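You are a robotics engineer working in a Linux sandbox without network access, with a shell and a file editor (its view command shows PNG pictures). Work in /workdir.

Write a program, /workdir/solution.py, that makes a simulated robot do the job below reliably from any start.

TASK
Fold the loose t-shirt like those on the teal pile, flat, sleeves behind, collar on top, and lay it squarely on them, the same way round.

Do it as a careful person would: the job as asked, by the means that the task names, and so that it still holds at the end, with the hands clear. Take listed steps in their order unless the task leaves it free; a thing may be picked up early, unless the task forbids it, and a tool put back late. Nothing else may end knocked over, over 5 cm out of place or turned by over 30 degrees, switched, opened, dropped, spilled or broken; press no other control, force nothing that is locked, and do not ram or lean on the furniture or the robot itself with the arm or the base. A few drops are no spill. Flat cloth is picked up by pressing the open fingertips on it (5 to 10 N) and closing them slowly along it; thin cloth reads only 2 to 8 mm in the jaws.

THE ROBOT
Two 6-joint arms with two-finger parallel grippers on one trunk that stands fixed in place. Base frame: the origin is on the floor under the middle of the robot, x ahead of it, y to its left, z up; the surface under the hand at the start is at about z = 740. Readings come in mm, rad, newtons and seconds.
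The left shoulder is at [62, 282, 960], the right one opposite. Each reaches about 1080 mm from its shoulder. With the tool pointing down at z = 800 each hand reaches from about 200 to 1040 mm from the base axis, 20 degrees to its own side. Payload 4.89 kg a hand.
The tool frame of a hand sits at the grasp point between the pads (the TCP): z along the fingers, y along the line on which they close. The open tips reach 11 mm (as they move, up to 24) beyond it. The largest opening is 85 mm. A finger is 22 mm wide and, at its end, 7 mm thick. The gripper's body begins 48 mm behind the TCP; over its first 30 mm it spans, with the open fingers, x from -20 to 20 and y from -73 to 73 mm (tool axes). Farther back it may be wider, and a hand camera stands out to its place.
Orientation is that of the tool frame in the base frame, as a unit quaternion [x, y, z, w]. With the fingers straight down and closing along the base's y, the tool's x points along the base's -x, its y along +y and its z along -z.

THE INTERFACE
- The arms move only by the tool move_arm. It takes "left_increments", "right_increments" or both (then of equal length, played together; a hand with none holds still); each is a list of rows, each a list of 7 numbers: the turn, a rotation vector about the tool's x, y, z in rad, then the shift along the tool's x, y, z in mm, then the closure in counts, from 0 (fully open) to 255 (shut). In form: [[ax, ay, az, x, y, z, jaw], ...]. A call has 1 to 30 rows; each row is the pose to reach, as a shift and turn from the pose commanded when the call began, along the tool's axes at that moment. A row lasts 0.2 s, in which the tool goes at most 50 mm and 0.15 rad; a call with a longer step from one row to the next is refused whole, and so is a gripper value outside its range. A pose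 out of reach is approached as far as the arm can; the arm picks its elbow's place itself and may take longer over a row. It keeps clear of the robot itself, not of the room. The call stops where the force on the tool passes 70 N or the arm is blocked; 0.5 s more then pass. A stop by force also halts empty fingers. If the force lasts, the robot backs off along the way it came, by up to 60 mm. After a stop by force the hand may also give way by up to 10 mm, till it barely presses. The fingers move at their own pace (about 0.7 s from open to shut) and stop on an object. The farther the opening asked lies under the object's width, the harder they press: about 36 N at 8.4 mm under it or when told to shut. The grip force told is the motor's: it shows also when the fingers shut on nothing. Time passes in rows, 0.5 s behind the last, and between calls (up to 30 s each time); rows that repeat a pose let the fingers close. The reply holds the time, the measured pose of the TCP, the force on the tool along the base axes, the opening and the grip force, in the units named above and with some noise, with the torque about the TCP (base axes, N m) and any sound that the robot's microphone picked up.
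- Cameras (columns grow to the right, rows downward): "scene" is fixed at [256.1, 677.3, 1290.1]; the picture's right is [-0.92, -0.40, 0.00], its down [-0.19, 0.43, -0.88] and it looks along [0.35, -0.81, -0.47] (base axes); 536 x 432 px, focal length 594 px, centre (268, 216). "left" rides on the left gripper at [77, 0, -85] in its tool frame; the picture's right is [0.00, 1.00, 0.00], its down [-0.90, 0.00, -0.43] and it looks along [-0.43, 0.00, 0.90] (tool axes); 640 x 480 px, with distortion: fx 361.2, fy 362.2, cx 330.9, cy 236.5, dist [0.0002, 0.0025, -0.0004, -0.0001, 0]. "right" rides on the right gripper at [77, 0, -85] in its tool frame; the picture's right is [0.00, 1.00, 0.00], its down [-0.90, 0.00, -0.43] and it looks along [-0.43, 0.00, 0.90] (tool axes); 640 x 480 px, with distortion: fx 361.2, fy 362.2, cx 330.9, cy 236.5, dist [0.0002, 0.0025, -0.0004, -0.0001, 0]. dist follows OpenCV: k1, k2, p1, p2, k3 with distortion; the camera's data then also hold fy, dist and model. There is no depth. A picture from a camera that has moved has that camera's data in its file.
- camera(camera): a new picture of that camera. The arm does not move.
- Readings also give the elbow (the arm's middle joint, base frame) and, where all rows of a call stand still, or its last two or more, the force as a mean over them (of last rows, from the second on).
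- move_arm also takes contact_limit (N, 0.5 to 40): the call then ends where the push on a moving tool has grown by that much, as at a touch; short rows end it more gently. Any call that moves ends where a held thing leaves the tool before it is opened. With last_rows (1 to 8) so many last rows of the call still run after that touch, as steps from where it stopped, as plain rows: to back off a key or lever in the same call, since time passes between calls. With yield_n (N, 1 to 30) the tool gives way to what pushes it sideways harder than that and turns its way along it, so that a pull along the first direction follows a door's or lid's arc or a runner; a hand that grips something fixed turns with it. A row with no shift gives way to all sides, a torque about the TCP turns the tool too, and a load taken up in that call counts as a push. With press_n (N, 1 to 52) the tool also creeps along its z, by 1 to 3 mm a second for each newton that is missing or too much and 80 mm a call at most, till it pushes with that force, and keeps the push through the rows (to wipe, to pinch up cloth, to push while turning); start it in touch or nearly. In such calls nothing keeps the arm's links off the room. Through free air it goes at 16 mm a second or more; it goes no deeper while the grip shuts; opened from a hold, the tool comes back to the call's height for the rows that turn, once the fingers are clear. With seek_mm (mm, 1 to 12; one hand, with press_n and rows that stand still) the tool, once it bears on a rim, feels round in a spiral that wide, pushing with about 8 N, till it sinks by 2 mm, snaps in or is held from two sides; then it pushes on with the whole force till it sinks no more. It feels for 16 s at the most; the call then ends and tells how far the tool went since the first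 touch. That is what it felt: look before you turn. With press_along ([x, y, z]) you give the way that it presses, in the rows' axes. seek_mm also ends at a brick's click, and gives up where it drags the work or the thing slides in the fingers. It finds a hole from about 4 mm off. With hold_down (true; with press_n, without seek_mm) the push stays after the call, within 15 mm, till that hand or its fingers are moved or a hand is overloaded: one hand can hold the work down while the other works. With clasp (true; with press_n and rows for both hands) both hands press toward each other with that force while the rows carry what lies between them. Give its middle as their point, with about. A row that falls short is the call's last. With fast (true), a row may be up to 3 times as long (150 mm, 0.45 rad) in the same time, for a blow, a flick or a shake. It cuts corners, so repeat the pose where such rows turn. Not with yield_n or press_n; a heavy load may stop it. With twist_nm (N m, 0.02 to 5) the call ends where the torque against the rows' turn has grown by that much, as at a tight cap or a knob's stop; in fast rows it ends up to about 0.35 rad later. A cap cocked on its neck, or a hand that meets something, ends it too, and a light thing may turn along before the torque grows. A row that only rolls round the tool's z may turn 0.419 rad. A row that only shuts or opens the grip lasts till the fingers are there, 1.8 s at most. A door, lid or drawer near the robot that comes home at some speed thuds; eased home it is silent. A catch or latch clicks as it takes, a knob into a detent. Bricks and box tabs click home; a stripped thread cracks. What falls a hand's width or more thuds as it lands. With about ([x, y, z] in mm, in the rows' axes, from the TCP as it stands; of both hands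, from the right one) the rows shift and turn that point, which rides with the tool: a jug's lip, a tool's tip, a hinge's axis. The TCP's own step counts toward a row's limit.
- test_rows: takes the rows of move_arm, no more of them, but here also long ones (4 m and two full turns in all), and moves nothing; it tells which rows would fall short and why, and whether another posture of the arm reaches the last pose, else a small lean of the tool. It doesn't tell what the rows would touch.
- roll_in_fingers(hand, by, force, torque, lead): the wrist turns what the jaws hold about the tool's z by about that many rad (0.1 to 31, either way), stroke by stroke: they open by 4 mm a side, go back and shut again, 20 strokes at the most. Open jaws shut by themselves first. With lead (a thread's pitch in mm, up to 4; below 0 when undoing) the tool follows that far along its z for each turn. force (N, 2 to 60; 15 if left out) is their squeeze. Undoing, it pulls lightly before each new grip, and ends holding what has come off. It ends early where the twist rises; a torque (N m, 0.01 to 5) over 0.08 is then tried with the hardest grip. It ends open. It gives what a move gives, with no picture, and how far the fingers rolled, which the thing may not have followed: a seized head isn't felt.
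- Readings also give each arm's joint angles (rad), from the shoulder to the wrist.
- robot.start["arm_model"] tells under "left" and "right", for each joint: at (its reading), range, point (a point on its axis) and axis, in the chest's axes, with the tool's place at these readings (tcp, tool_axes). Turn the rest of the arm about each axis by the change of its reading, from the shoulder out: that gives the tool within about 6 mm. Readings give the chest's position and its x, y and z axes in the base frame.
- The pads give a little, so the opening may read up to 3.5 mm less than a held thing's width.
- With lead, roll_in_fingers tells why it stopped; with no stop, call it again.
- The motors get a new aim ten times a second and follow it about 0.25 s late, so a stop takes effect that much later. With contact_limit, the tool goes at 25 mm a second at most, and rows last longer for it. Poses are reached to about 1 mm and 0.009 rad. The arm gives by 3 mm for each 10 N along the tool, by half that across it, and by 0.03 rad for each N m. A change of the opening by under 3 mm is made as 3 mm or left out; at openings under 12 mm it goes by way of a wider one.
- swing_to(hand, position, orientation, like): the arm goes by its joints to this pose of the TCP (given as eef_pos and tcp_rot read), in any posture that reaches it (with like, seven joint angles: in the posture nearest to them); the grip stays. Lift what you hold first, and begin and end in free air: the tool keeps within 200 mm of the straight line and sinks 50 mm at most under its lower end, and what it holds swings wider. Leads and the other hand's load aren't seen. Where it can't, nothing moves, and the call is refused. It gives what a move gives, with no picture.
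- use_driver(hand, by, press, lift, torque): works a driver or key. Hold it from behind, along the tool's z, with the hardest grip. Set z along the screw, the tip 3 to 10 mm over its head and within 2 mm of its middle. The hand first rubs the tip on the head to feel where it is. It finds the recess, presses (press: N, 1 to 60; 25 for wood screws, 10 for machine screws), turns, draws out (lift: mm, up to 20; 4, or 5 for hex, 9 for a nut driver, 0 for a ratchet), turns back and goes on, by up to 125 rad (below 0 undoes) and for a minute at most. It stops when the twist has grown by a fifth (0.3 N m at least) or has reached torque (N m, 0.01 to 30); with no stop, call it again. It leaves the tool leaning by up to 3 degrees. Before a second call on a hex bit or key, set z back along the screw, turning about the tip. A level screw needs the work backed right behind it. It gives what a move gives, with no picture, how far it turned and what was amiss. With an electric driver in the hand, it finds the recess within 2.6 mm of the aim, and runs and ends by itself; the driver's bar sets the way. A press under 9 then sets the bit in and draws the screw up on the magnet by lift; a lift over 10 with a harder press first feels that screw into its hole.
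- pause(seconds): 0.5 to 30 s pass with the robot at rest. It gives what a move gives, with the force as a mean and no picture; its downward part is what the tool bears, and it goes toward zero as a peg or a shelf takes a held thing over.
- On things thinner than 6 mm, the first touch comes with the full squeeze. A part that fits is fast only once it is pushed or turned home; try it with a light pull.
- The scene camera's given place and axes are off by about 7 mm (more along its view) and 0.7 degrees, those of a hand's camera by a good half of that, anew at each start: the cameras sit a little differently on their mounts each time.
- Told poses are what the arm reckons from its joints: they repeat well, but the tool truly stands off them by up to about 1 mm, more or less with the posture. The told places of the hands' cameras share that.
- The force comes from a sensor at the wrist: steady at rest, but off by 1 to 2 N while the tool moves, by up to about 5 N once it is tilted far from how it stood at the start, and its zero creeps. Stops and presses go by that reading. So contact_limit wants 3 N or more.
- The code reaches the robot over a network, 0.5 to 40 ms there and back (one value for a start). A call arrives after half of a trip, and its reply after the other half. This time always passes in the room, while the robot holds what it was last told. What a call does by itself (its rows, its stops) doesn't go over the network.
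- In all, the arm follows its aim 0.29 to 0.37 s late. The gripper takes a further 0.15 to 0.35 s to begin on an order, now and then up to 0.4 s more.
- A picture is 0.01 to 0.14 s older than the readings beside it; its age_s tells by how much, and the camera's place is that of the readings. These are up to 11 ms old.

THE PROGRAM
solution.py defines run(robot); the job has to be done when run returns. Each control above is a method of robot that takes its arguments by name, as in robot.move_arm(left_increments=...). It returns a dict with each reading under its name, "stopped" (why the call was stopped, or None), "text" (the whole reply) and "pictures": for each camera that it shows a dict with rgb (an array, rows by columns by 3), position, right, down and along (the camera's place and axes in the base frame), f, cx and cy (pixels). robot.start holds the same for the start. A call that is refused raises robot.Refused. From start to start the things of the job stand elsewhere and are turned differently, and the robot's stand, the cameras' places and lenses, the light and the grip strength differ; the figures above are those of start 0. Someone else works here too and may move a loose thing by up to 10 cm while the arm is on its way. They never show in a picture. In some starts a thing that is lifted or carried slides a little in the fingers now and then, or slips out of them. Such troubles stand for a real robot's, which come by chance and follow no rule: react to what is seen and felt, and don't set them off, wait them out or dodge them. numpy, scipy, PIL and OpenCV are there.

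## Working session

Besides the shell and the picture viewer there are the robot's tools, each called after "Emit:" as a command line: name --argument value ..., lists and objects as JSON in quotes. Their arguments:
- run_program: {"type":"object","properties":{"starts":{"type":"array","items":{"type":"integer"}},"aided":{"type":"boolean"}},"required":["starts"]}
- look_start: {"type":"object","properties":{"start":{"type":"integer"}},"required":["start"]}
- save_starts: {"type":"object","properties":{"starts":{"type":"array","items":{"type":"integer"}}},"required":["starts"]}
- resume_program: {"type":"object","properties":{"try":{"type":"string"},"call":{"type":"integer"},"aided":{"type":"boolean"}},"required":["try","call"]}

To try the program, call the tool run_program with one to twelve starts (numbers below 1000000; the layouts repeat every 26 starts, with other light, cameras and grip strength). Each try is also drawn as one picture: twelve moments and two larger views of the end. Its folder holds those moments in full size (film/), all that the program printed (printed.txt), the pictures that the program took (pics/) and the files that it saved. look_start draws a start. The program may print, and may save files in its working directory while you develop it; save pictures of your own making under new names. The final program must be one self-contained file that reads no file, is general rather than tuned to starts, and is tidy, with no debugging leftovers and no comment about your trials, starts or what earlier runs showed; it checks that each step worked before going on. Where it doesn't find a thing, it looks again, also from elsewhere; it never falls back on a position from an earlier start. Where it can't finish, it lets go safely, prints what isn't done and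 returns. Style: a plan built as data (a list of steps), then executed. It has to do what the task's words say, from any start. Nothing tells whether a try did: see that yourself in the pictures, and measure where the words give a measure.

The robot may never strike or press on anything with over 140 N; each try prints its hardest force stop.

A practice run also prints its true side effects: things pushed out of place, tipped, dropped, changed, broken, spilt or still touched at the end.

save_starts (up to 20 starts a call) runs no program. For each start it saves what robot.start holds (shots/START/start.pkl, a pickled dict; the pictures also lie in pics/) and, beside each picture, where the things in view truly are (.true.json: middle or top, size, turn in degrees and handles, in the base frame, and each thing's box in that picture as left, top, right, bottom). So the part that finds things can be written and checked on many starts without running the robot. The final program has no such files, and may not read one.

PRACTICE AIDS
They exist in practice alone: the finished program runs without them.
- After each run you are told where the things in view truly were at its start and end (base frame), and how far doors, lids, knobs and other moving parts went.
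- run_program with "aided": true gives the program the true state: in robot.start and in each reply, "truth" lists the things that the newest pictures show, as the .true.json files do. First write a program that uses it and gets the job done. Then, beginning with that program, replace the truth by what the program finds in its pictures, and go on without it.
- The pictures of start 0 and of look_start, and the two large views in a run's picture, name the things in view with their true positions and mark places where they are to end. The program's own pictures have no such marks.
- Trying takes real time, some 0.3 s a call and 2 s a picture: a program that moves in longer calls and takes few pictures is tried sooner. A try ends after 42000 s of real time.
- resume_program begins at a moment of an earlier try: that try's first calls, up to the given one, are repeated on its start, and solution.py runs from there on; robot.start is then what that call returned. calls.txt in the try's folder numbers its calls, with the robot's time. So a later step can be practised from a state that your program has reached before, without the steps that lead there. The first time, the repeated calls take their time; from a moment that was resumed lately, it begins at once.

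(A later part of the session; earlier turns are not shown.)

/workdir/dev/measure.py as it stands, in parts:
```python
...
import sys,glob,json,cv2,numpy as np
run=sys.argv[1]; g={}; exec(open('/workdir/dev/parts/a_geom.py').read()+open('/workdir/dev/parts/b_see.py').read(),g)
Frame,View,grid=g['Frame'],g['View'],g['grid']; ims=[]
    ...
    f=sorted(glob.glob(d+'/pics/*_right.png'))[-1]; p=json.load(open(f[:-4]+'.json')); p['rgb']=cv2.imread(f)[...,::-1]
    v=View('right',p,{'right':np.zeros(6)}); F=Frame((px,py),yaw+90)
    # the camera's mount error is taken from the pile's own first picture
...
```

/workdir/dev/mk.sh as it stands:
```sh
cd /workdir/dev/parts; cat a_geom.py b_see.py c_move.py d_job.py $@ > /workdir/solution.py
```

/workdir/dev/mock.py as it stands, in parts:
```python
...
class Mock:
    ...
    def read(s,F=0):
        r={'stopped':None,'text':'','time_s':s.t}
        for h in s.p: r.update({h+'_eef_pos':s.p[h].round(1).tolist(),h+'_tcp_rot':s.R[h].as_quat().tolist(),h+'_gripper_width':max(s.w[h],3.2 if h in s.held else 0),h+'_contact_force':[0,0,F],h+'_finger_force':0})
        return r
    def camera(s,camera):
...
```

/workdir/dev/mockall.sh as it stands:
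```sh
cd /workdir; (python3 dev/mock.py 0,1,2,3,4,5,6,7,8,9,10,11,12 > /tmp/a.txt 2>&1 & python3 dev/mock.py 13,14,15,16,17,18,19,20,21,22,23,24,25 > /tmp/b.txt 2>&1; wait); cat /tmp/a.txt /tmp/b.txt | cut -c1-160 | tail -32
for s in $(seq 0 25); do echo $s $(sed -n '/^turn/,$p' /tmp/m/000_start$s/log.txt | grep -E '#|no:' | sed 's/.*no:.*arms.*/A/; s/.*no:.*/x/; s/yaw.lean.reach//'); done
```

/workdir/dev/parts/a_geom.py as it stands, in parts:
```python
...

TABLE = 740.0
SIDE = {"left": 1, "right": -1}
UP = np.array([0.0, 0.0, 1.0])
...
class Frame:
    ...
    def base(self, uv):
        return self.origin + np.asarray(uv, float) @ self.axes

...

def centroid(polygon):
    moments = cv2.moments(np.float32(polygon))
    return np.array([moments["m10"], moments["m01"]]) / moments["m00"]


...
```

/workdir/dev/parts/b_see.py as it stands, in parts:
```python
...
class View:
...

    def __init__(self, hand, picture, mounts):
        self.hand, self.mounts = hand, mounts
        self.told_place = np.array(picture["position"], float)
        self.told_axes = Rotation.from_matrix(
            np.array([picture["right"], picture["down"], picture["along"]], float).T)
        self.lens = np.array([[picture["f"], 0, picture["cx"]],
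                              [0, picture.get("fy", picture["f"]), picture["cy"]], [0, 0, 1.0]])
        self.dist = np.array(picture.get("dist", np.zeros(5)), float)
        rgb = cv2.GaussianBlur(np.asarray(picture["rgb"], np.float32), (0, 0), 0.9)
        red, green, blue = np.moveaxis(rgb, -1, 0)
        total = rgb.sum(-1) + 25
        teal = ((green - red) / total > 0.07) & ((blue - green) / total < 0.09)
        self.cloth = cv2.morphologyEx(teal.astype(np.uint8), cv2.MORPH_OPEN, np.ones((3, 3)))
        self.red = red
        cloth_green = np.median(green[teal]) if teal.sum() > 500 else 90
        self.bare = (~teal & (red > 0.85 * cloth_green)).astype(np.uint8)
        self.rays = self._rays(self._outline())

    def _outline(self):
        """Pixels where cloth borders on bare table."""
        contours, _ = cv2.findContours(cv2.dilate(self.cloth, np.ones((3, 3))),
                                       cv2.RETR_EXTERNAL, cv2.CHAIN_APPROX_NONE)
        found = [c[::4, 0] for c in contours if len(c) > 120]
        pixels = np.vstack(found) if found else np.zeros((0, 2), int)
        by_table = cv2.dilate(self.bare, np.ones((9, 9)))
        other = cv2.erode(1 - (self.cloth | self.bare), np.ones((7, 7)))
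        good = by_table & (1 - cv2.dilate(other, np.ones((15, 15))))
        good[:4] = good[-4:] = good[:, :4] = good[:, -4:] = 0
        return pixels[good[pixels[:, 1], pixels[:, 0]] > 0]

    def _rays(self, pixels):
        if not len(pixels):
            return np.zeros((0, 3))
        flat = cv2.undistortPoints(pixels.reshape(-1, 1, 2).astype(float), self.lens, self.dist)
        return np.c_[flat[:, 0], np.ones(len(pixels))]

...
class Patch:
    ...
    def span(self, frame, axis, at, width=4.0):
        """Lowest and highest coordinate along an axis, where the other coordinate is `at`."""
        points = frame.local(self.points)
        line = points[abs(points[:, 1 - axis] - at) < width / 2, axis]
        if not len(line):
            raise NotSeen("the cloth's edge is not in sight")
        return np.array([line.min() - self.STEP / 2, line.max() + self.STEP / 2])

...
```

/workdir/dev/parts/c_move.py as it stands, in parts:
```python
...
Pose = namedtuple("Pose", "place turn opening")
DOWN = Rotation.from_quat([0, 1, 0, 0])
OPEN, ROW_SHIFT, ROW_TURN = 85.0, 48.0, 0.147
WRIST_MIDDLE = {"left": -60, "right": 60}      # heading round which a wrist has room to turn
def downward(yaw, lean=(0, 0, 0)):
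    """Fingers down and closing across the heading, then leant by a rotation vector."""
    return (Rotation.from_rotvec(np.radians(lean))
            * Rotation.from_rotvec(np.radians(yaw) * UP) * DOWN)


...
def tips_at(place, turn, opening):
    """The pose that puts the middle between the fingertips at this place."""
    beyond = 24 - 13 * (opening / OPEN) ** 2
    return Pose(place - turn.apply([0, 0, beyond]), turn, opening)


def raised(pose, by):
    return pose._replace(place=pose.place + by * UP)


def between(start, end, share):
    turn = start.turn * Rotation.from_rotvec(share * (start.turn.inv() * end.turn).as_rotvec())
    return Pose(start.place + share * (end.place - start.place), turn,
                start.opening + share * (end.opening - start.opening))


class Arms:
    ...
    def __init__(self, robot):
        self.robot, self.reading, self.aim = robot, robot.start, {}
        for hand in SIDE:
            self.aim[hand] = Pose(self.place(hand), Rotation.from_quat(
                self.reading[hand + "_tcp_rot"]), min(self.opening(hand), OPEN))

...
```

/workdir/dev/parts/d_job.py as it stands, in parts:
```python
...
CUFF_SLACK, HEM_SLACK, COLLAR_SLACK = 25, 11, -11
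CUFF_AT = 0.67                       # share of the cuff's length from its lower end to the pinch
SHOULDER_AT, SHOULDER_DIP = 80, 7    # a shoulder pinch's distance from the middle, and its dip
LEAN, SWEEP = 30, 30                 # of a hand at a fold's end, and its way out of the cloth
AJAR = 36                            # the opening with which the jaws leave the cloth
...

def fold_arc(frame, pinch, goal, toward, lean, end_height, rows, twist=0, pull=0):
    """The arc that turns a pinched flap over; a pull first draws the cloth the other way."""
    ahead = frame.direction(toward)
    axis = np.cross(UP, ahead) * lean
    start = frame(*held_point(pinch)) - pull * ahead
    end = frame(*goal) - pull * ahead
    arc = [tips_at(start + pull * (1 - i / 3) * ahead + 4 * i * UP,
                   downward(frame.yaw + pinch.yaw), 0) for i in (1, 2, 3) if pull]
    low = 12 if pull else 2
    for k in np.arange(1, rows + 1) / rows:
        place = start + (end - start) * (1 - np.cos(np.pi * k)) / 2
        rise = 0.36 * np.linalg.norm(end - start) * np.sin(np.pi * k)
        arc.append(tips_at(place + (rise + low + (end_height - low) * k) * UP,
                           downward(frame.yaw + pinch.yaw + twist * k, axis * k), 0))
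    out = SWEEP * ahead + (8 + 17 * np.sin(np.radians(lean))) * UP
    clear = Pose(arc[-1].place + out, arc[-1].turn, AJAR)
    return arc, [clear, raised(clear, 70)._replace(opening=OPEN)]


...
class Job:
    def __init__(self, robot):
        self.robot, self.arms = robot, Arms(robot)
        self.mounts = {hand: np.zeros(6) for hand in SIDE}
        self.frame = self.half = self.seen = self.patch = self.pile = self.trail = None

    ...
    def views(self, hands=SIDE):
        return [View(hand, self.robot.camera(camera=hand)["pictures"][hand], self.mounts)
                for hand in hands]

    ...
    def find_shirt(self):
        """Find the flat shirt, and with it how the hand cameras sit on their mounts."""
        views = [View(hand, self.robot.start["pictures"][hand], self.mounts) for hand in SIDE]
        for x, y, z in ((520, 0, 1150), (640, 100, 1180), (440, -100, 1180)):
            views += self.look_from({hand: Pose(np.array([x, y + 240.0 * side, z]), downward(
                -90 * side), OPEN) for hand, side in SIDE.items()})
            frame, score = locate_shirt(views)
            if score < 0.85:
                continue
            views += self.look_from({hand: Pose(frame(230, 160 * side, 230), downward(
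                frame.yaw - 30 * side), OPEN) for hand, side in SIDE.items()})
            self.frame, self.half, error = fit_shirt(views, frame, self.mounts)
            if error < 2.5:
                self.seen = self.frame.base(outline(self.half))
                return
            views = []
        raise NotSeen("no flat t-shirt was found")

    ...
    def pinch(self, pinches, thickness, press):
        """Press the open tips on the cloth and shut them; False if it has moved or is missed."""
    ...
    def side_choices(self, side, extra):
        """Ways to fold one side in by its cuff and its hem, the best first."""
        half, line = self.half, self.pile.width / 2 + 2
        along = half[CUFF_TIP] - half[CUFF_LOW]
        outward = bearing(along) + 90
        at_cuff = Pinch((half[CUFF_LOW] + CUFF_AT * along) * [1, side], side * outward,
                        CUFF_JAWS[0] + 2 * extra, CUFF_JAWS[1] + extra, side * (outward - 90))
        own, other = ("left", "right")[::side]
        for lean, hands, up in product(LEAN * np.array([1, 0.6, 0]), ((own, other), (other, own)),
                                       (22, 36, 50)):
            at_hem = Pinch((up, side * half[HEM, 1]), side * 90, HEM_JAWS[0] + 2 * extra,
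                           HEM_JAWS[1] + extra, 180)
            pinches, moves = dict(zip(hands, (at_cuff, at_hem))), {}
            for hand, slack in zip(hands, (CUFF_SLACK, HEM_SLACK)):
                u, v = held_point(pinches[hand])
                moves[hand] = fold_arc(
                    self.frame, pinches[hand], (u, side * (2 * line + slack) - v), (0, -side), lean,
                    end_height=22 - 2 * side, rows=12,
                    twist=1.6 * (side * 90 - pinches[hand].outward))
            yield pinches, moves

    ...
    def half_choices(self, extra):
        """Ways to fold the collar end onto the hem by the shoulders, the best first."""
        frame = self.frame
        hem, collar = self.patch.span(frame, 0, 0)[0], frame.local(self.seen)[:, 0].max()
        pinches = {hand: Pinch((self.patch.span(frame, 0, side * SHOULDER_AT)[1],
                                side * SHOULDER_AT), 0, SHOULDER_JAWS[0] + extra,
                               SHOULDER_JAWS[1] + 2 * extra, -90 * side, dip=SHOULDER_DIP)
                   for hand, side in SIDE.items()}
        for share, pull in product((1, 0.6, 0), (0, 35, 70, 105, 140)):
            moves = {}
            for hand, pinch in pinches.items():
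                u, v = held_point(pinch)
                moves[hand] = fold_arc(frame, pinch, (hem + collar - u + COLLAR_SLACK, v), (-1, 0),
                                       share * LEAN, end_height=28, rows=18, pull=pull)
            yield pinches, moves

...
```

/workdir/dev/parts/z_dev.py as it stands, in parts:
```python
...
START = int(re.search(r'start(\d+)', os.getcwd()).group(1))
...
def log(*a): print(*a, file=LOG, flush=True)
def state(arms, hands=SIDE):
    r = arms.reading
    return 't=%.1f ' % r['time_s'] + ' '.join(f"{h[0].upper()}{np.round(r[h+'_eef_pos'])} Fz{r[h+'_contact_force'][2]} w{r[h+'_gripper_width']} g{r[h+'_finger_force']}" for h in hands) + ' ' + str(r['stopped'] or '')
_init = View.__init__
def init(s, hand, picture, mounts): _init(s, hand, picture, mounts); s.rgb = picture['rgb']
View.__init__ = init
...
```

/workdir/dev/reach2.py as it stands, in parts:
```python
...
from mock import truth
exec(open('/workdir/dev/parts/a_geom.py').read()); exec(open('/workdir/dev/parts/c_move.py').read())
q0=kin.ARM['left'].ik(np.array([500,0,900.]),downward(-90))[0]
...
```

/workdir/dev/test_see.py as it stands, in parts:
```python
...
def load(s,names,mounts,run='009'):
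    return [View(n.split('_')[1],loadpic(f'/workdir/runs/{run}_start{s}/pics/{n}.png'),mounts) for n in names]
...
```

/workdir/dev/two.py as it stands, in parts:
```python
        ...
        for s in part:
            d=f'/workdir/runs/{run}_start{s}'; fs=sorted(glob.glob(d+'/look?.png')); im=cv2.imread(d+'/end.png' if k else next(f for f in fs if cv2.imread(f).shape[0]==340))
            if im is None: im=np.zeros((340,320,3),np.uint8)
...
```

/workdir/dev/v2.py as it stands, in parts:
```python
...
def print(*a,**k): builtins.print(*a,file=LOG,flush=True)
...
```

View /workdir/dev/t.png

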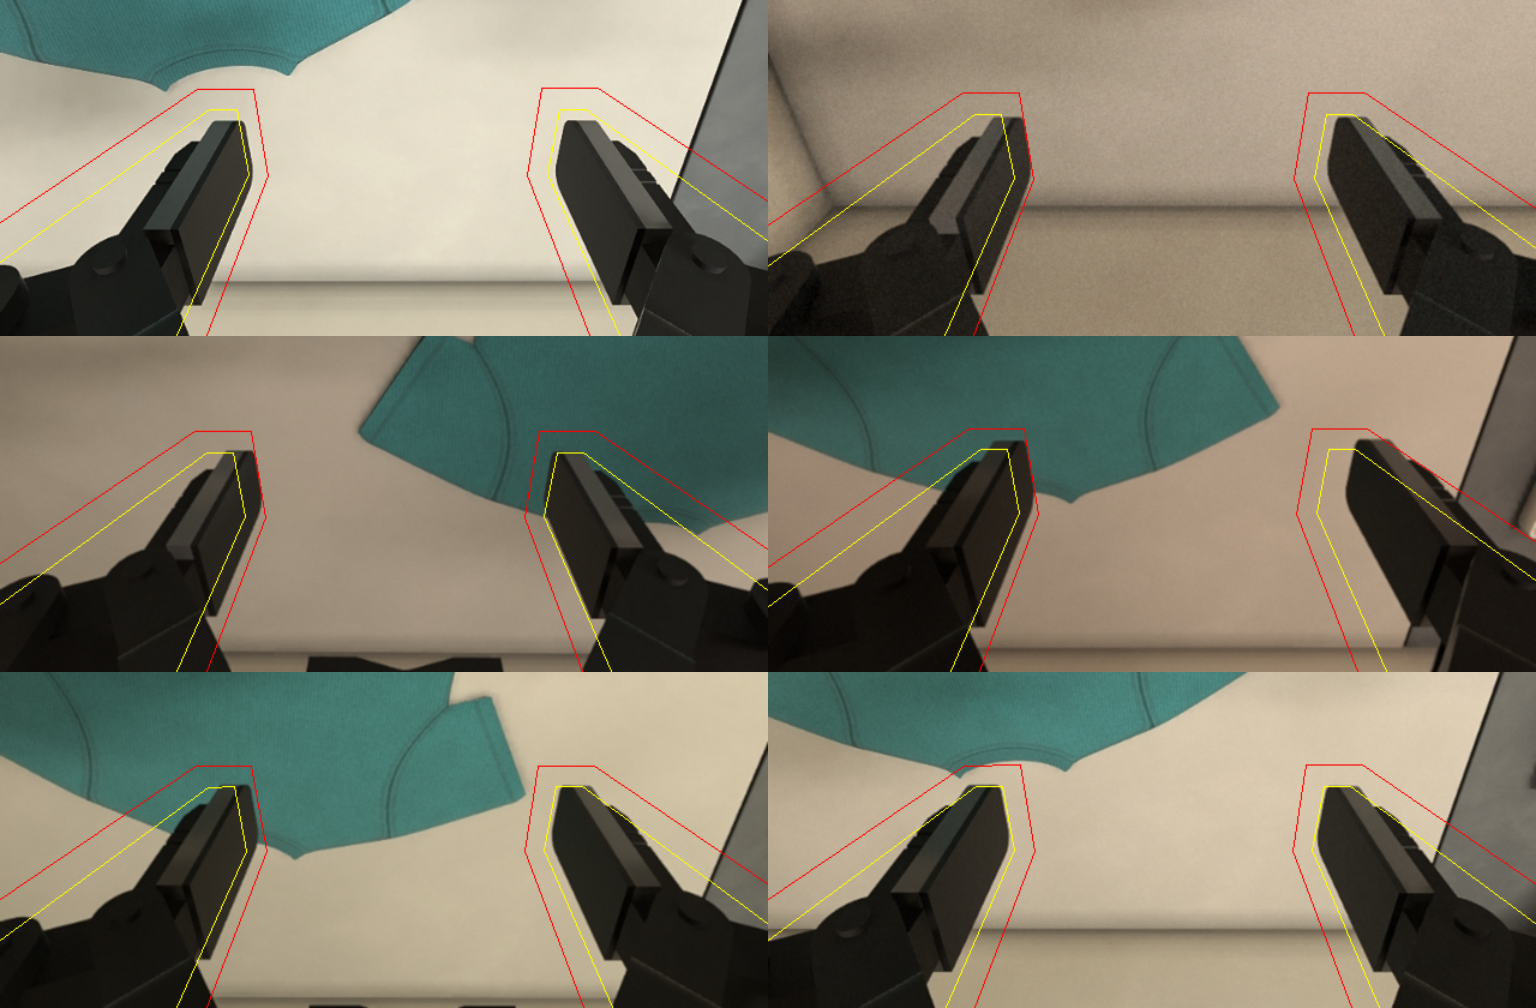

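```bash
cd /workdir; cp dev/parts/d_job.py dev/d_job_017.py; cp dev/parts/b_see.py dev/b_see_017.py; python3 - <<'E'
def edit(p,pairs):
    s=open(p).read()
    for a,b in pairs:
        assert s.count(a)==1,a
        s=s.replace(a,b)
    open(p,'w').write(s)
edit('dev/parts/a_geom.py',[('''TABLE = 740.0
''','''TABLE, OPEN = 740.0, 85.0
'''),('''def centroid(polygon):''','''def tip_reach(opening):
    """How far the fingertips stand beyond the tool's point."""
    return 24 - 13 * (opening / OPEN) ** 2


def centroid(polygon):''')])
edit('dev/parts/c_move.py',[('OPEN, ROW_SHIFT, ROW_TURN = 85.0, 48.0, 0.147','ROW_SHIFT, ROW_TURN = 48.0, 0.147'),
('''    beyond = 24 - 13 * (opening / OPEN) ** 2
    return Pose(place - turn.apply([0, 0, beyond]), turn, opening)''','''    return Pose(place - turn.apply([0, 0, tip_reach(opening)]), turn, opening)''')])
edit('dev/parts/b_see.py',[('''    def __init__(self, hand, picture, mounts):
        self.hand, self.mounts = hand, mounts
''','''    def __init__(self, hand, reply, mounts):
        self.hand, self.mounts, picture = hand, mounts, reply["pictures"][hand]
'''),('''        self.bare = (~teal & (red > 0.85 * cloth_green)).astype(np.uint8)
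        self.rays = self._rays(self._outline())
''','''        self.bare = (~teal & (red > 0.85 * cloth_green)).astype(np.uint8)
        for side in (1, -1):
            cv2.fillConvexPoly(self.bare, self._finger(reply, side), 0)
        self.rays = self._rays(self._outline())

    def _finger(self, reply, side, margin=7):
        """The part of the picture in which a finger's light pad could pass for the table."""
        opening = reply[self.hand + "_gripper_width"]
        inner, tip = opening / 2 - margin, tip_reach(opening) + margin
        corners = [(x, side * y, z) for x in (-11 - margin, 11 + margin) for y, z in (
            (inner, tip), (inner + 7 + 2 * margin, tip), (inner, -48), (73 + margin, -48))]
        corners = Rotation.from_quat(reply[self.hand + "_tcp_rot"]).apply(corners)
        pixels = self.told_axes.inv().apply(
            corners + reply[self.hand + "_eef_pos"] - self.told_place) @ self.lens.T
        return cv2.convexHull(np.int32(pixels[:, :2] / pixels[:, 2:]))
''')])
edit('dev/parts/d_job.py',[('''        return [View(hand, self.robot.camera(camera=hand)["pictures"][hand], self.mounts)
                for hand in hands]''','''        return [View(hand, self.robot.camera(camera=hand), self.mounts) for hand in hands]'''),
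('View(hand, self.robot.start["pictures"][hand], self.mounts)','View(hand, self.robot.start, self.mounts)'),
('''def fold_arc(frame, pinch, goal, toward, lean, end_height, rows, twist=0, pull=0):
    """The arc that turns a pinched flap over; a pull first draws the cloth the other way."""
''','''def fold_arc(frame, pinch, goal, toward, lean, end_height, rows, stroke, twist=0, pull=0):
    """The arc that turns a pinched flap over, and the open hand's stroke that lays its end flat.

    A pull first draws the cloth the other way.
    """
'''),
('''    out = SWEEP * ahead + (8 + 17 * np.sin(np.radians(lean))) * UP
    clear = Pose(arc[-1].place + out, arc[-1].turn, AJAR)
    return arc, [clear, raised(clear, 70)._replace(opening=OPEN)]
''','''    if stroke is None:
        out = SWEEP * ahead + (8 + 17 * np.sin(np.radians(lean))) * UP
        clear = Pose(arc[-1].place + out, arc[-1].turn, AJAR)
        return arc, [clear, raised(clear, 70)._replace(opening=OPEN)]
    opening, length, height = stroke
    out = [tips_at(end + on * ahead + up * UP, downward(frame.yaw + pinch.yaw + twist), opening)
           for on, up in ((12, end_height), (length, height))]
    return arc, out + [raised(out[-1], 80)._replace(opening=OPEN)]
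'''),
('''for hand, slack in zip(hands, (CUFF_SLACK, HEM_SLACK)):''','''for hand, slack, stroke in zip(hands, (CUFF_SLACK, HEM_SLACK),
                                           (CUFF_STROKE, HEM_STROKE)):'''),
('end_height=22 - 2 * side, rows=12,','end_height=22 - 2 * side, rows=12, stroke=stroke,'),
('share * LEAN, end_height=28, rows=18, pull=pull)','''share * LEAN, end_height=28, rows=18,
                                       stroke=SHOULDER_STROKE, pull=pull)'''),
('CUFF_AT = 0.67 ','''# The opening, length and last height of the stroke by which a hand leaves a flap.
CUFF_STROKE, HEM_STROKE, SHOULDER_STROKE = (40, 60, 19), None, (50, 75, 22)
CUFF_AT = 0.67 ''')])
edit('dev/parts/z_dev.py',[('''def init(s, hand, picture, mounts): _init(s, hand, picture, mounts); s.rgb = picture['rgb']''','''def init(s, hand, reply, mounts): _init(s, hand, reply, mounts); s.rgb = reply['pictures'][hand]['rgb']''')])
edit('dev/measure.py',[("v=View('right',p,","View._finger=lambda *a:np.zeros((3,1,2),np.int32); v=View('right',{'pictures':{'right':p}},")])
E
cat > dev/parts/z_var.py <<'E'
V = START % 3
CUFF_STROKE, HEM_STROKE = [((40, 60, 19), None), ((40, 60, 19), (40, 55, 15)), ((46, 70, 15), None)][V]
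log('variant', CUFF_STROKE, HEM_STROKE)
E
sh dev/mk.sh z_dev.py z_var.py; sh dev/mockall.sh 2>&1 | grep -v Stopped | sed 's/\[-1.*\] \[/[/' | awk '{printf "%s; ", $0} END{print ""}' | sed 's/ \+/ /g' | cut -c1-3500; grep -c "'" /dev/null; python3 - <<'E'
import pickle,glob,json,numpy as np,cv2
g={}; exec(open('/workdir/dev/parts/a_geom.py').read()+open('/workdir/dev/parts/b_see.py').read(),g)
from scipy.spatial.transform import Rotation
for run,s in (('018',575),('018',551),('017',525),('017',523)):
    d=f'/workdir/runs/{run}_start{s}'; L=open(d+'/log.txt').read().split('fold the collar')[0]; import re
    x,y,yaw=map(float,re.findall(r'at \[\s*(\S+)\s+(\S+?)\s*\] (\S+)',L)[-1]); F=g['Frame']((x,y),yaw)
    fs=sorted(glob.glob(d+'/pics/*.png')); ls=[f for f in fs if 'left' in f]; i=fs.index(ls[6]); V=[]
    for f in fs[i:i+2]:
        h='left' if 'left' in f else 'right'; p=json.load(open(f[:-4]+'.json')); p['rgb']=cv2.imread(f)[...,::-1]
        A=np.array([p['right'],p['down'],p['along']]).T; R=Rotation.from_matrix(A@np.array([[0,1,0],[-.9027,0,-.4304],[-.4304,0,.9027]]))
        V.append(g['View'](h,{'pictures':{h:p},h+'_gripper_width':85,h+'_tcp_rot':R.as_quat(),h+'_eef_pos':(np.array(p['position'])-R.apply([77,0,-85])).tolist()},{h:np.zeros(6)}))
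    P=g['Patch'](V,g['Frame'](F.base((245,0)),yaw),5); print(s,P.span(F,0,80).round(),P.span(F,0,-80).round(),P.span(F,1,435).round())
E
```

```text
 return {'text':s.check(inc,2)[1]}; ~~~~~~~^^^^^^^; File "/workdir/dev/mock.py", line 49, in check; q[h],e=kin.ARM[h].ik(*P[h][i][:2],q[h]); ~~~~^^^; IndexError: list index out of range; 13 t=156 []; Traceback (most recent call last):; File "/workdir/dev/mock.py", line 94, in <module>; g={}; exec(compile(src,'solution.py','exec'),g); m=Mock(n,map(int,sys.argv[2:])); g['run'](m); c,a=m.pile; q=(m.pts-c)@np.array([un(a),un(a+90)]).T; ~~~~~~~~^^^; File "solution.py", line 918, in run; step(job, *arguments); ~~~~^^^^^^^^^^^^^^^^^; File "solution.py", line 986, in go; try: step(job, *a); ~~~~^^^^^^^^^; File "solution.py", line 758, in fold_side; folded = self.fold(self.side_choices(side, 2 * attempt), thickness=3, press=6); File "solution.py", line 720, in fold; if arms.can_follow(trial):; ~~~~~~~~~~~~~~~^^^^^^^; File "solution.py", line 944, in can_follow; try: t = s.robot.test_rows(**s._rows(paths))['text']; ~~~~~~~~~~~~~~~~~^^^^^^^^^^^^^^^^^^; File "/workdir/dev/mock.py", line 58, in test_rows; return {'text':s.check(inc,2)[1]}; ~~~~~~~^^^^^^^; File "/workdir/dev/mock.py", line 49, in check; q[h],e=kin.ARM[h].ik(*P[h][i][:2],q[h]); ~~~~^^^; IndexError: list index out of range; 0; 1 # turn [548. 84.] -> [ 505. -153. 18. -102.] # turn [528. 86.] -> [ 485. -151. 18. -102.] # far [10. 15. 10.] near [ 0. 10. 10.] # far [10. 15. 10.] near [ 0. 10. 10.] # far [10. 15. 10.] near [ 0. 10. 10.]; 2 # turn [625. 125.] -> [ 583. -113. 18. -102.] # turn [605. 127.] -> [ 563. -111. 18. -102.] x x # far [30. 34. 10.] near [ 0. 10. 10.] x x # far [30. 34. 10.] near [ 0. 10. 10.] x x # far [30. 34. 10.] near [ 0. 10. 10.]; 3 # turn [455. -27.]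 -> [419. 217. 18. 102.] # turn [435. -26.] -> [399. 218. 18. 102.] x x x x # far [60. 40. 10.] near [ 0. 10. 10.] x x x x # far [60. 40. 10.] near [ 0. 10. 10.] x x x x # far [60. 40. 10.] near [ 0. 10. 10.]; 4 # turn [447. 93.] -> [ 410. -149. 18. -102.] # turn [427. 91.] -> [ 390. -151. 18. -102.] A A A A # far [10. 15. 10.] near [-15. 10. 10.] A A A A # far [10. 15. 10.] near [-15. 10. 10.] A A A A # far [10. 15. 10.] near [-15. 10. 10.]; 5 # turn [503. -25.] -> [469. 219. 18. 102.] # turn [484. -23.] -> [449. 221. 18. 102.] A A # far [10. 15. 10.] near [ 0. 25. -5.] A # far [10. 15. 10.] near [ 0. 22. 10.] A # far [10. 15. 10.] near [ 0. 22. 10.]; 6 # turn [488. 18.] -> [448. 258. 18. 102.] # turn [468. 17.] -> [428. 257. 18. 102.] x # far [25. 22. 10.] near [ 0. 10. 10.] x # far [25. 22. 10.] near [ 0. 10. 10.] x # far [25. 22. 10.] near [ 0. 10. 10.]; 7 # turn [570. -5.] -> [531. 236. 18. 102.] # turn [551. -4.] -> [512. 237. 18. 102.] x # far [25. 22. 10.] near [ 0. 10. 10.] x # far [25. 22. 10.] near [ 0. 10. 10.] x # far [25. 22. 10.] near [ 0. 10. 10.] # STOP the shirt does not lie squarely on the pile; 8 # turn [540. 114.] -> [ 534. -129. 18. -94.] x x x # turn [518. 112.] -> [ 454. -95. 18. -102.] # far [10. 15. 10.] near [ 0. 10. 10.] # far [10. 15. 10.] near [ 0. 10. 10.] # far [10. 15. 10.] near [ 0. 10. 10.]; 9 # turn [580. 105.] -> [ 535. -129. 18. -102.] # turn [561. 109.] -> [ 516. -125. 18. -102.] x # far [25. 22. 10.] near [ 0. 10. 10.] x # far [25. 22. 10.] near [ 0. 10. 10.] x # far [25. 22. 10.] near [ 0. 10. 10.]; 10 # turn [440. -88.] -> [402. 154. 18. 102.] # turn [420. -89.] -> [382. 153. 18. 102.] x x A A A A # far [30. 34. 10.] near [-15. 10. 10.] x x A A A A # far [30. 34. 10.] near [-15. 10. 10.] x x A A A A # far [30. 34. 10.] near [-15.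 10. 10.] # STOP the shirt does not lie squarely
0
575 [ -6. 485.] [  5. 482.] [-99.  99.]
551 [  2. 488.] [  6. 491.] [-99.  97.]
525 [  2. 488.] [ -1. 477.] [-93.  99.]
523 [  0. 488.] [  3. 479.] [-104.  102.]
```

```bash
cd /workdir; python3 - <<'E'
p='dev/parts/d_job.py'; s=open(p).read()
a="        return arc, [clear, raised(clear, 70)._replace(opening=OPEN)]\n"; assert a in s
s=s.replace(a,"        return arc, [between(arc[-1]._replace(opening=AJAR), clear, 0.4), clear, raised(clear, 70)._replace(opening=OPEN)]\n")
open(p,'w').write(s)
E
sh dev/mk.sh z_dev.py z_var.py; sh dev/mockall.sh > /tmp/all.txt 2>&1; grep -E '^[0-9]+ t=|Error' /tmp/all.txt | sed 's/\[-1.*\] \[/[/' | tr '\n' ';'; echo; grep -E '^[0-9]+ [#xA]' /tmp/all.txt | sed -E 's/^([0-9]+) .*-> \[[^]]* (-?[0-9]+)\.\].*far (\[[^]]*\]).*/\1 \2 \3/' | tr '\n' ';' | sed 's/\.//g'; echo; for s in $(seq 0 25); do echo -n "$s:$(sed -n '/^fold the right/,/^fold the collar/p' /tmp/m/000_start$s/log.txt | grep -c 'no:')/$(sed -n '/^fold the collar/,/^turn/p' /tmp/m/000_start$s/log.txt | grep -c 'no:') "; done; python3 - <<'E'
out=[]
for l,v in ((3,0),(5,0),(10,0),(15,0),(3,1),(6,1),(7,1),(0,1),(3,2),(5,2),(12,2),(21,2)):
    out.append(next(s for s in range(624,800) if s%26==l and s%3==v))
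print(out)
E
```

```text
0 t=157 [];1 t=155 [];2 t=168 [];3 t=156 [];4 t=155 [];5 t=156 [];6 t=157 [];7 t=154 [];8 t=167 [];9 t=155 [];10 t=155 [];11 t=156 [];12 t=155 [];13 t=156 [];14 t=157 [];15 t=159 [];16 t=165 [];17 t=156 [];18 t=157 [];19 t=156 [];20 t=157 [];21 t=157 [];22 t=154 [];23 t=156 [];24 t=156 [];25 t=154 [];
0 -102 [10 15 10];1 -102 [10 15 10];2 -102 [30 34 10];3 102 [60 40 10];4 -102 [10 15 10];5 102 [10 15 10];6 102 [25 22 10];7 102 [25 22 10];8 -94 [10 15 10];9 -102 [25 22 10];10 102 [30 34 10];11 -102 [10 15 10];12 102 [25 22 10];13 -102 [10 15 10];14 -102 [10 15 10];15 -102 [25 22 10];16 110 [10 15 10];17 -102 [25 22 10];18 -102 [45 34 10];19 -102 [10 15 10];20 -102 [10 15 10];21 -102 [25 22 10];22 102 [10 15 10];23 -102 [25 22 10];24 102 [25 22 10];25 102 [10 15 10];
0:0/0 1:0/0 2:3/15 3:0/0 4:0/0 5:0/0 6:0/0 7:0/0 8:3/15 9:3/0 10:0/0 11:0/0 12:0/0 13:0/1 14:0/1 15:0/1 16:0/15 17:0/0 18:0/0 19:0/0 20:0/2 21:0/0 22:0/0 23:3/2 24:0/0 25:0/0 [627, 681, 660, 639, 679, 682, 631, 676, 653, 629, 662, 671]
```

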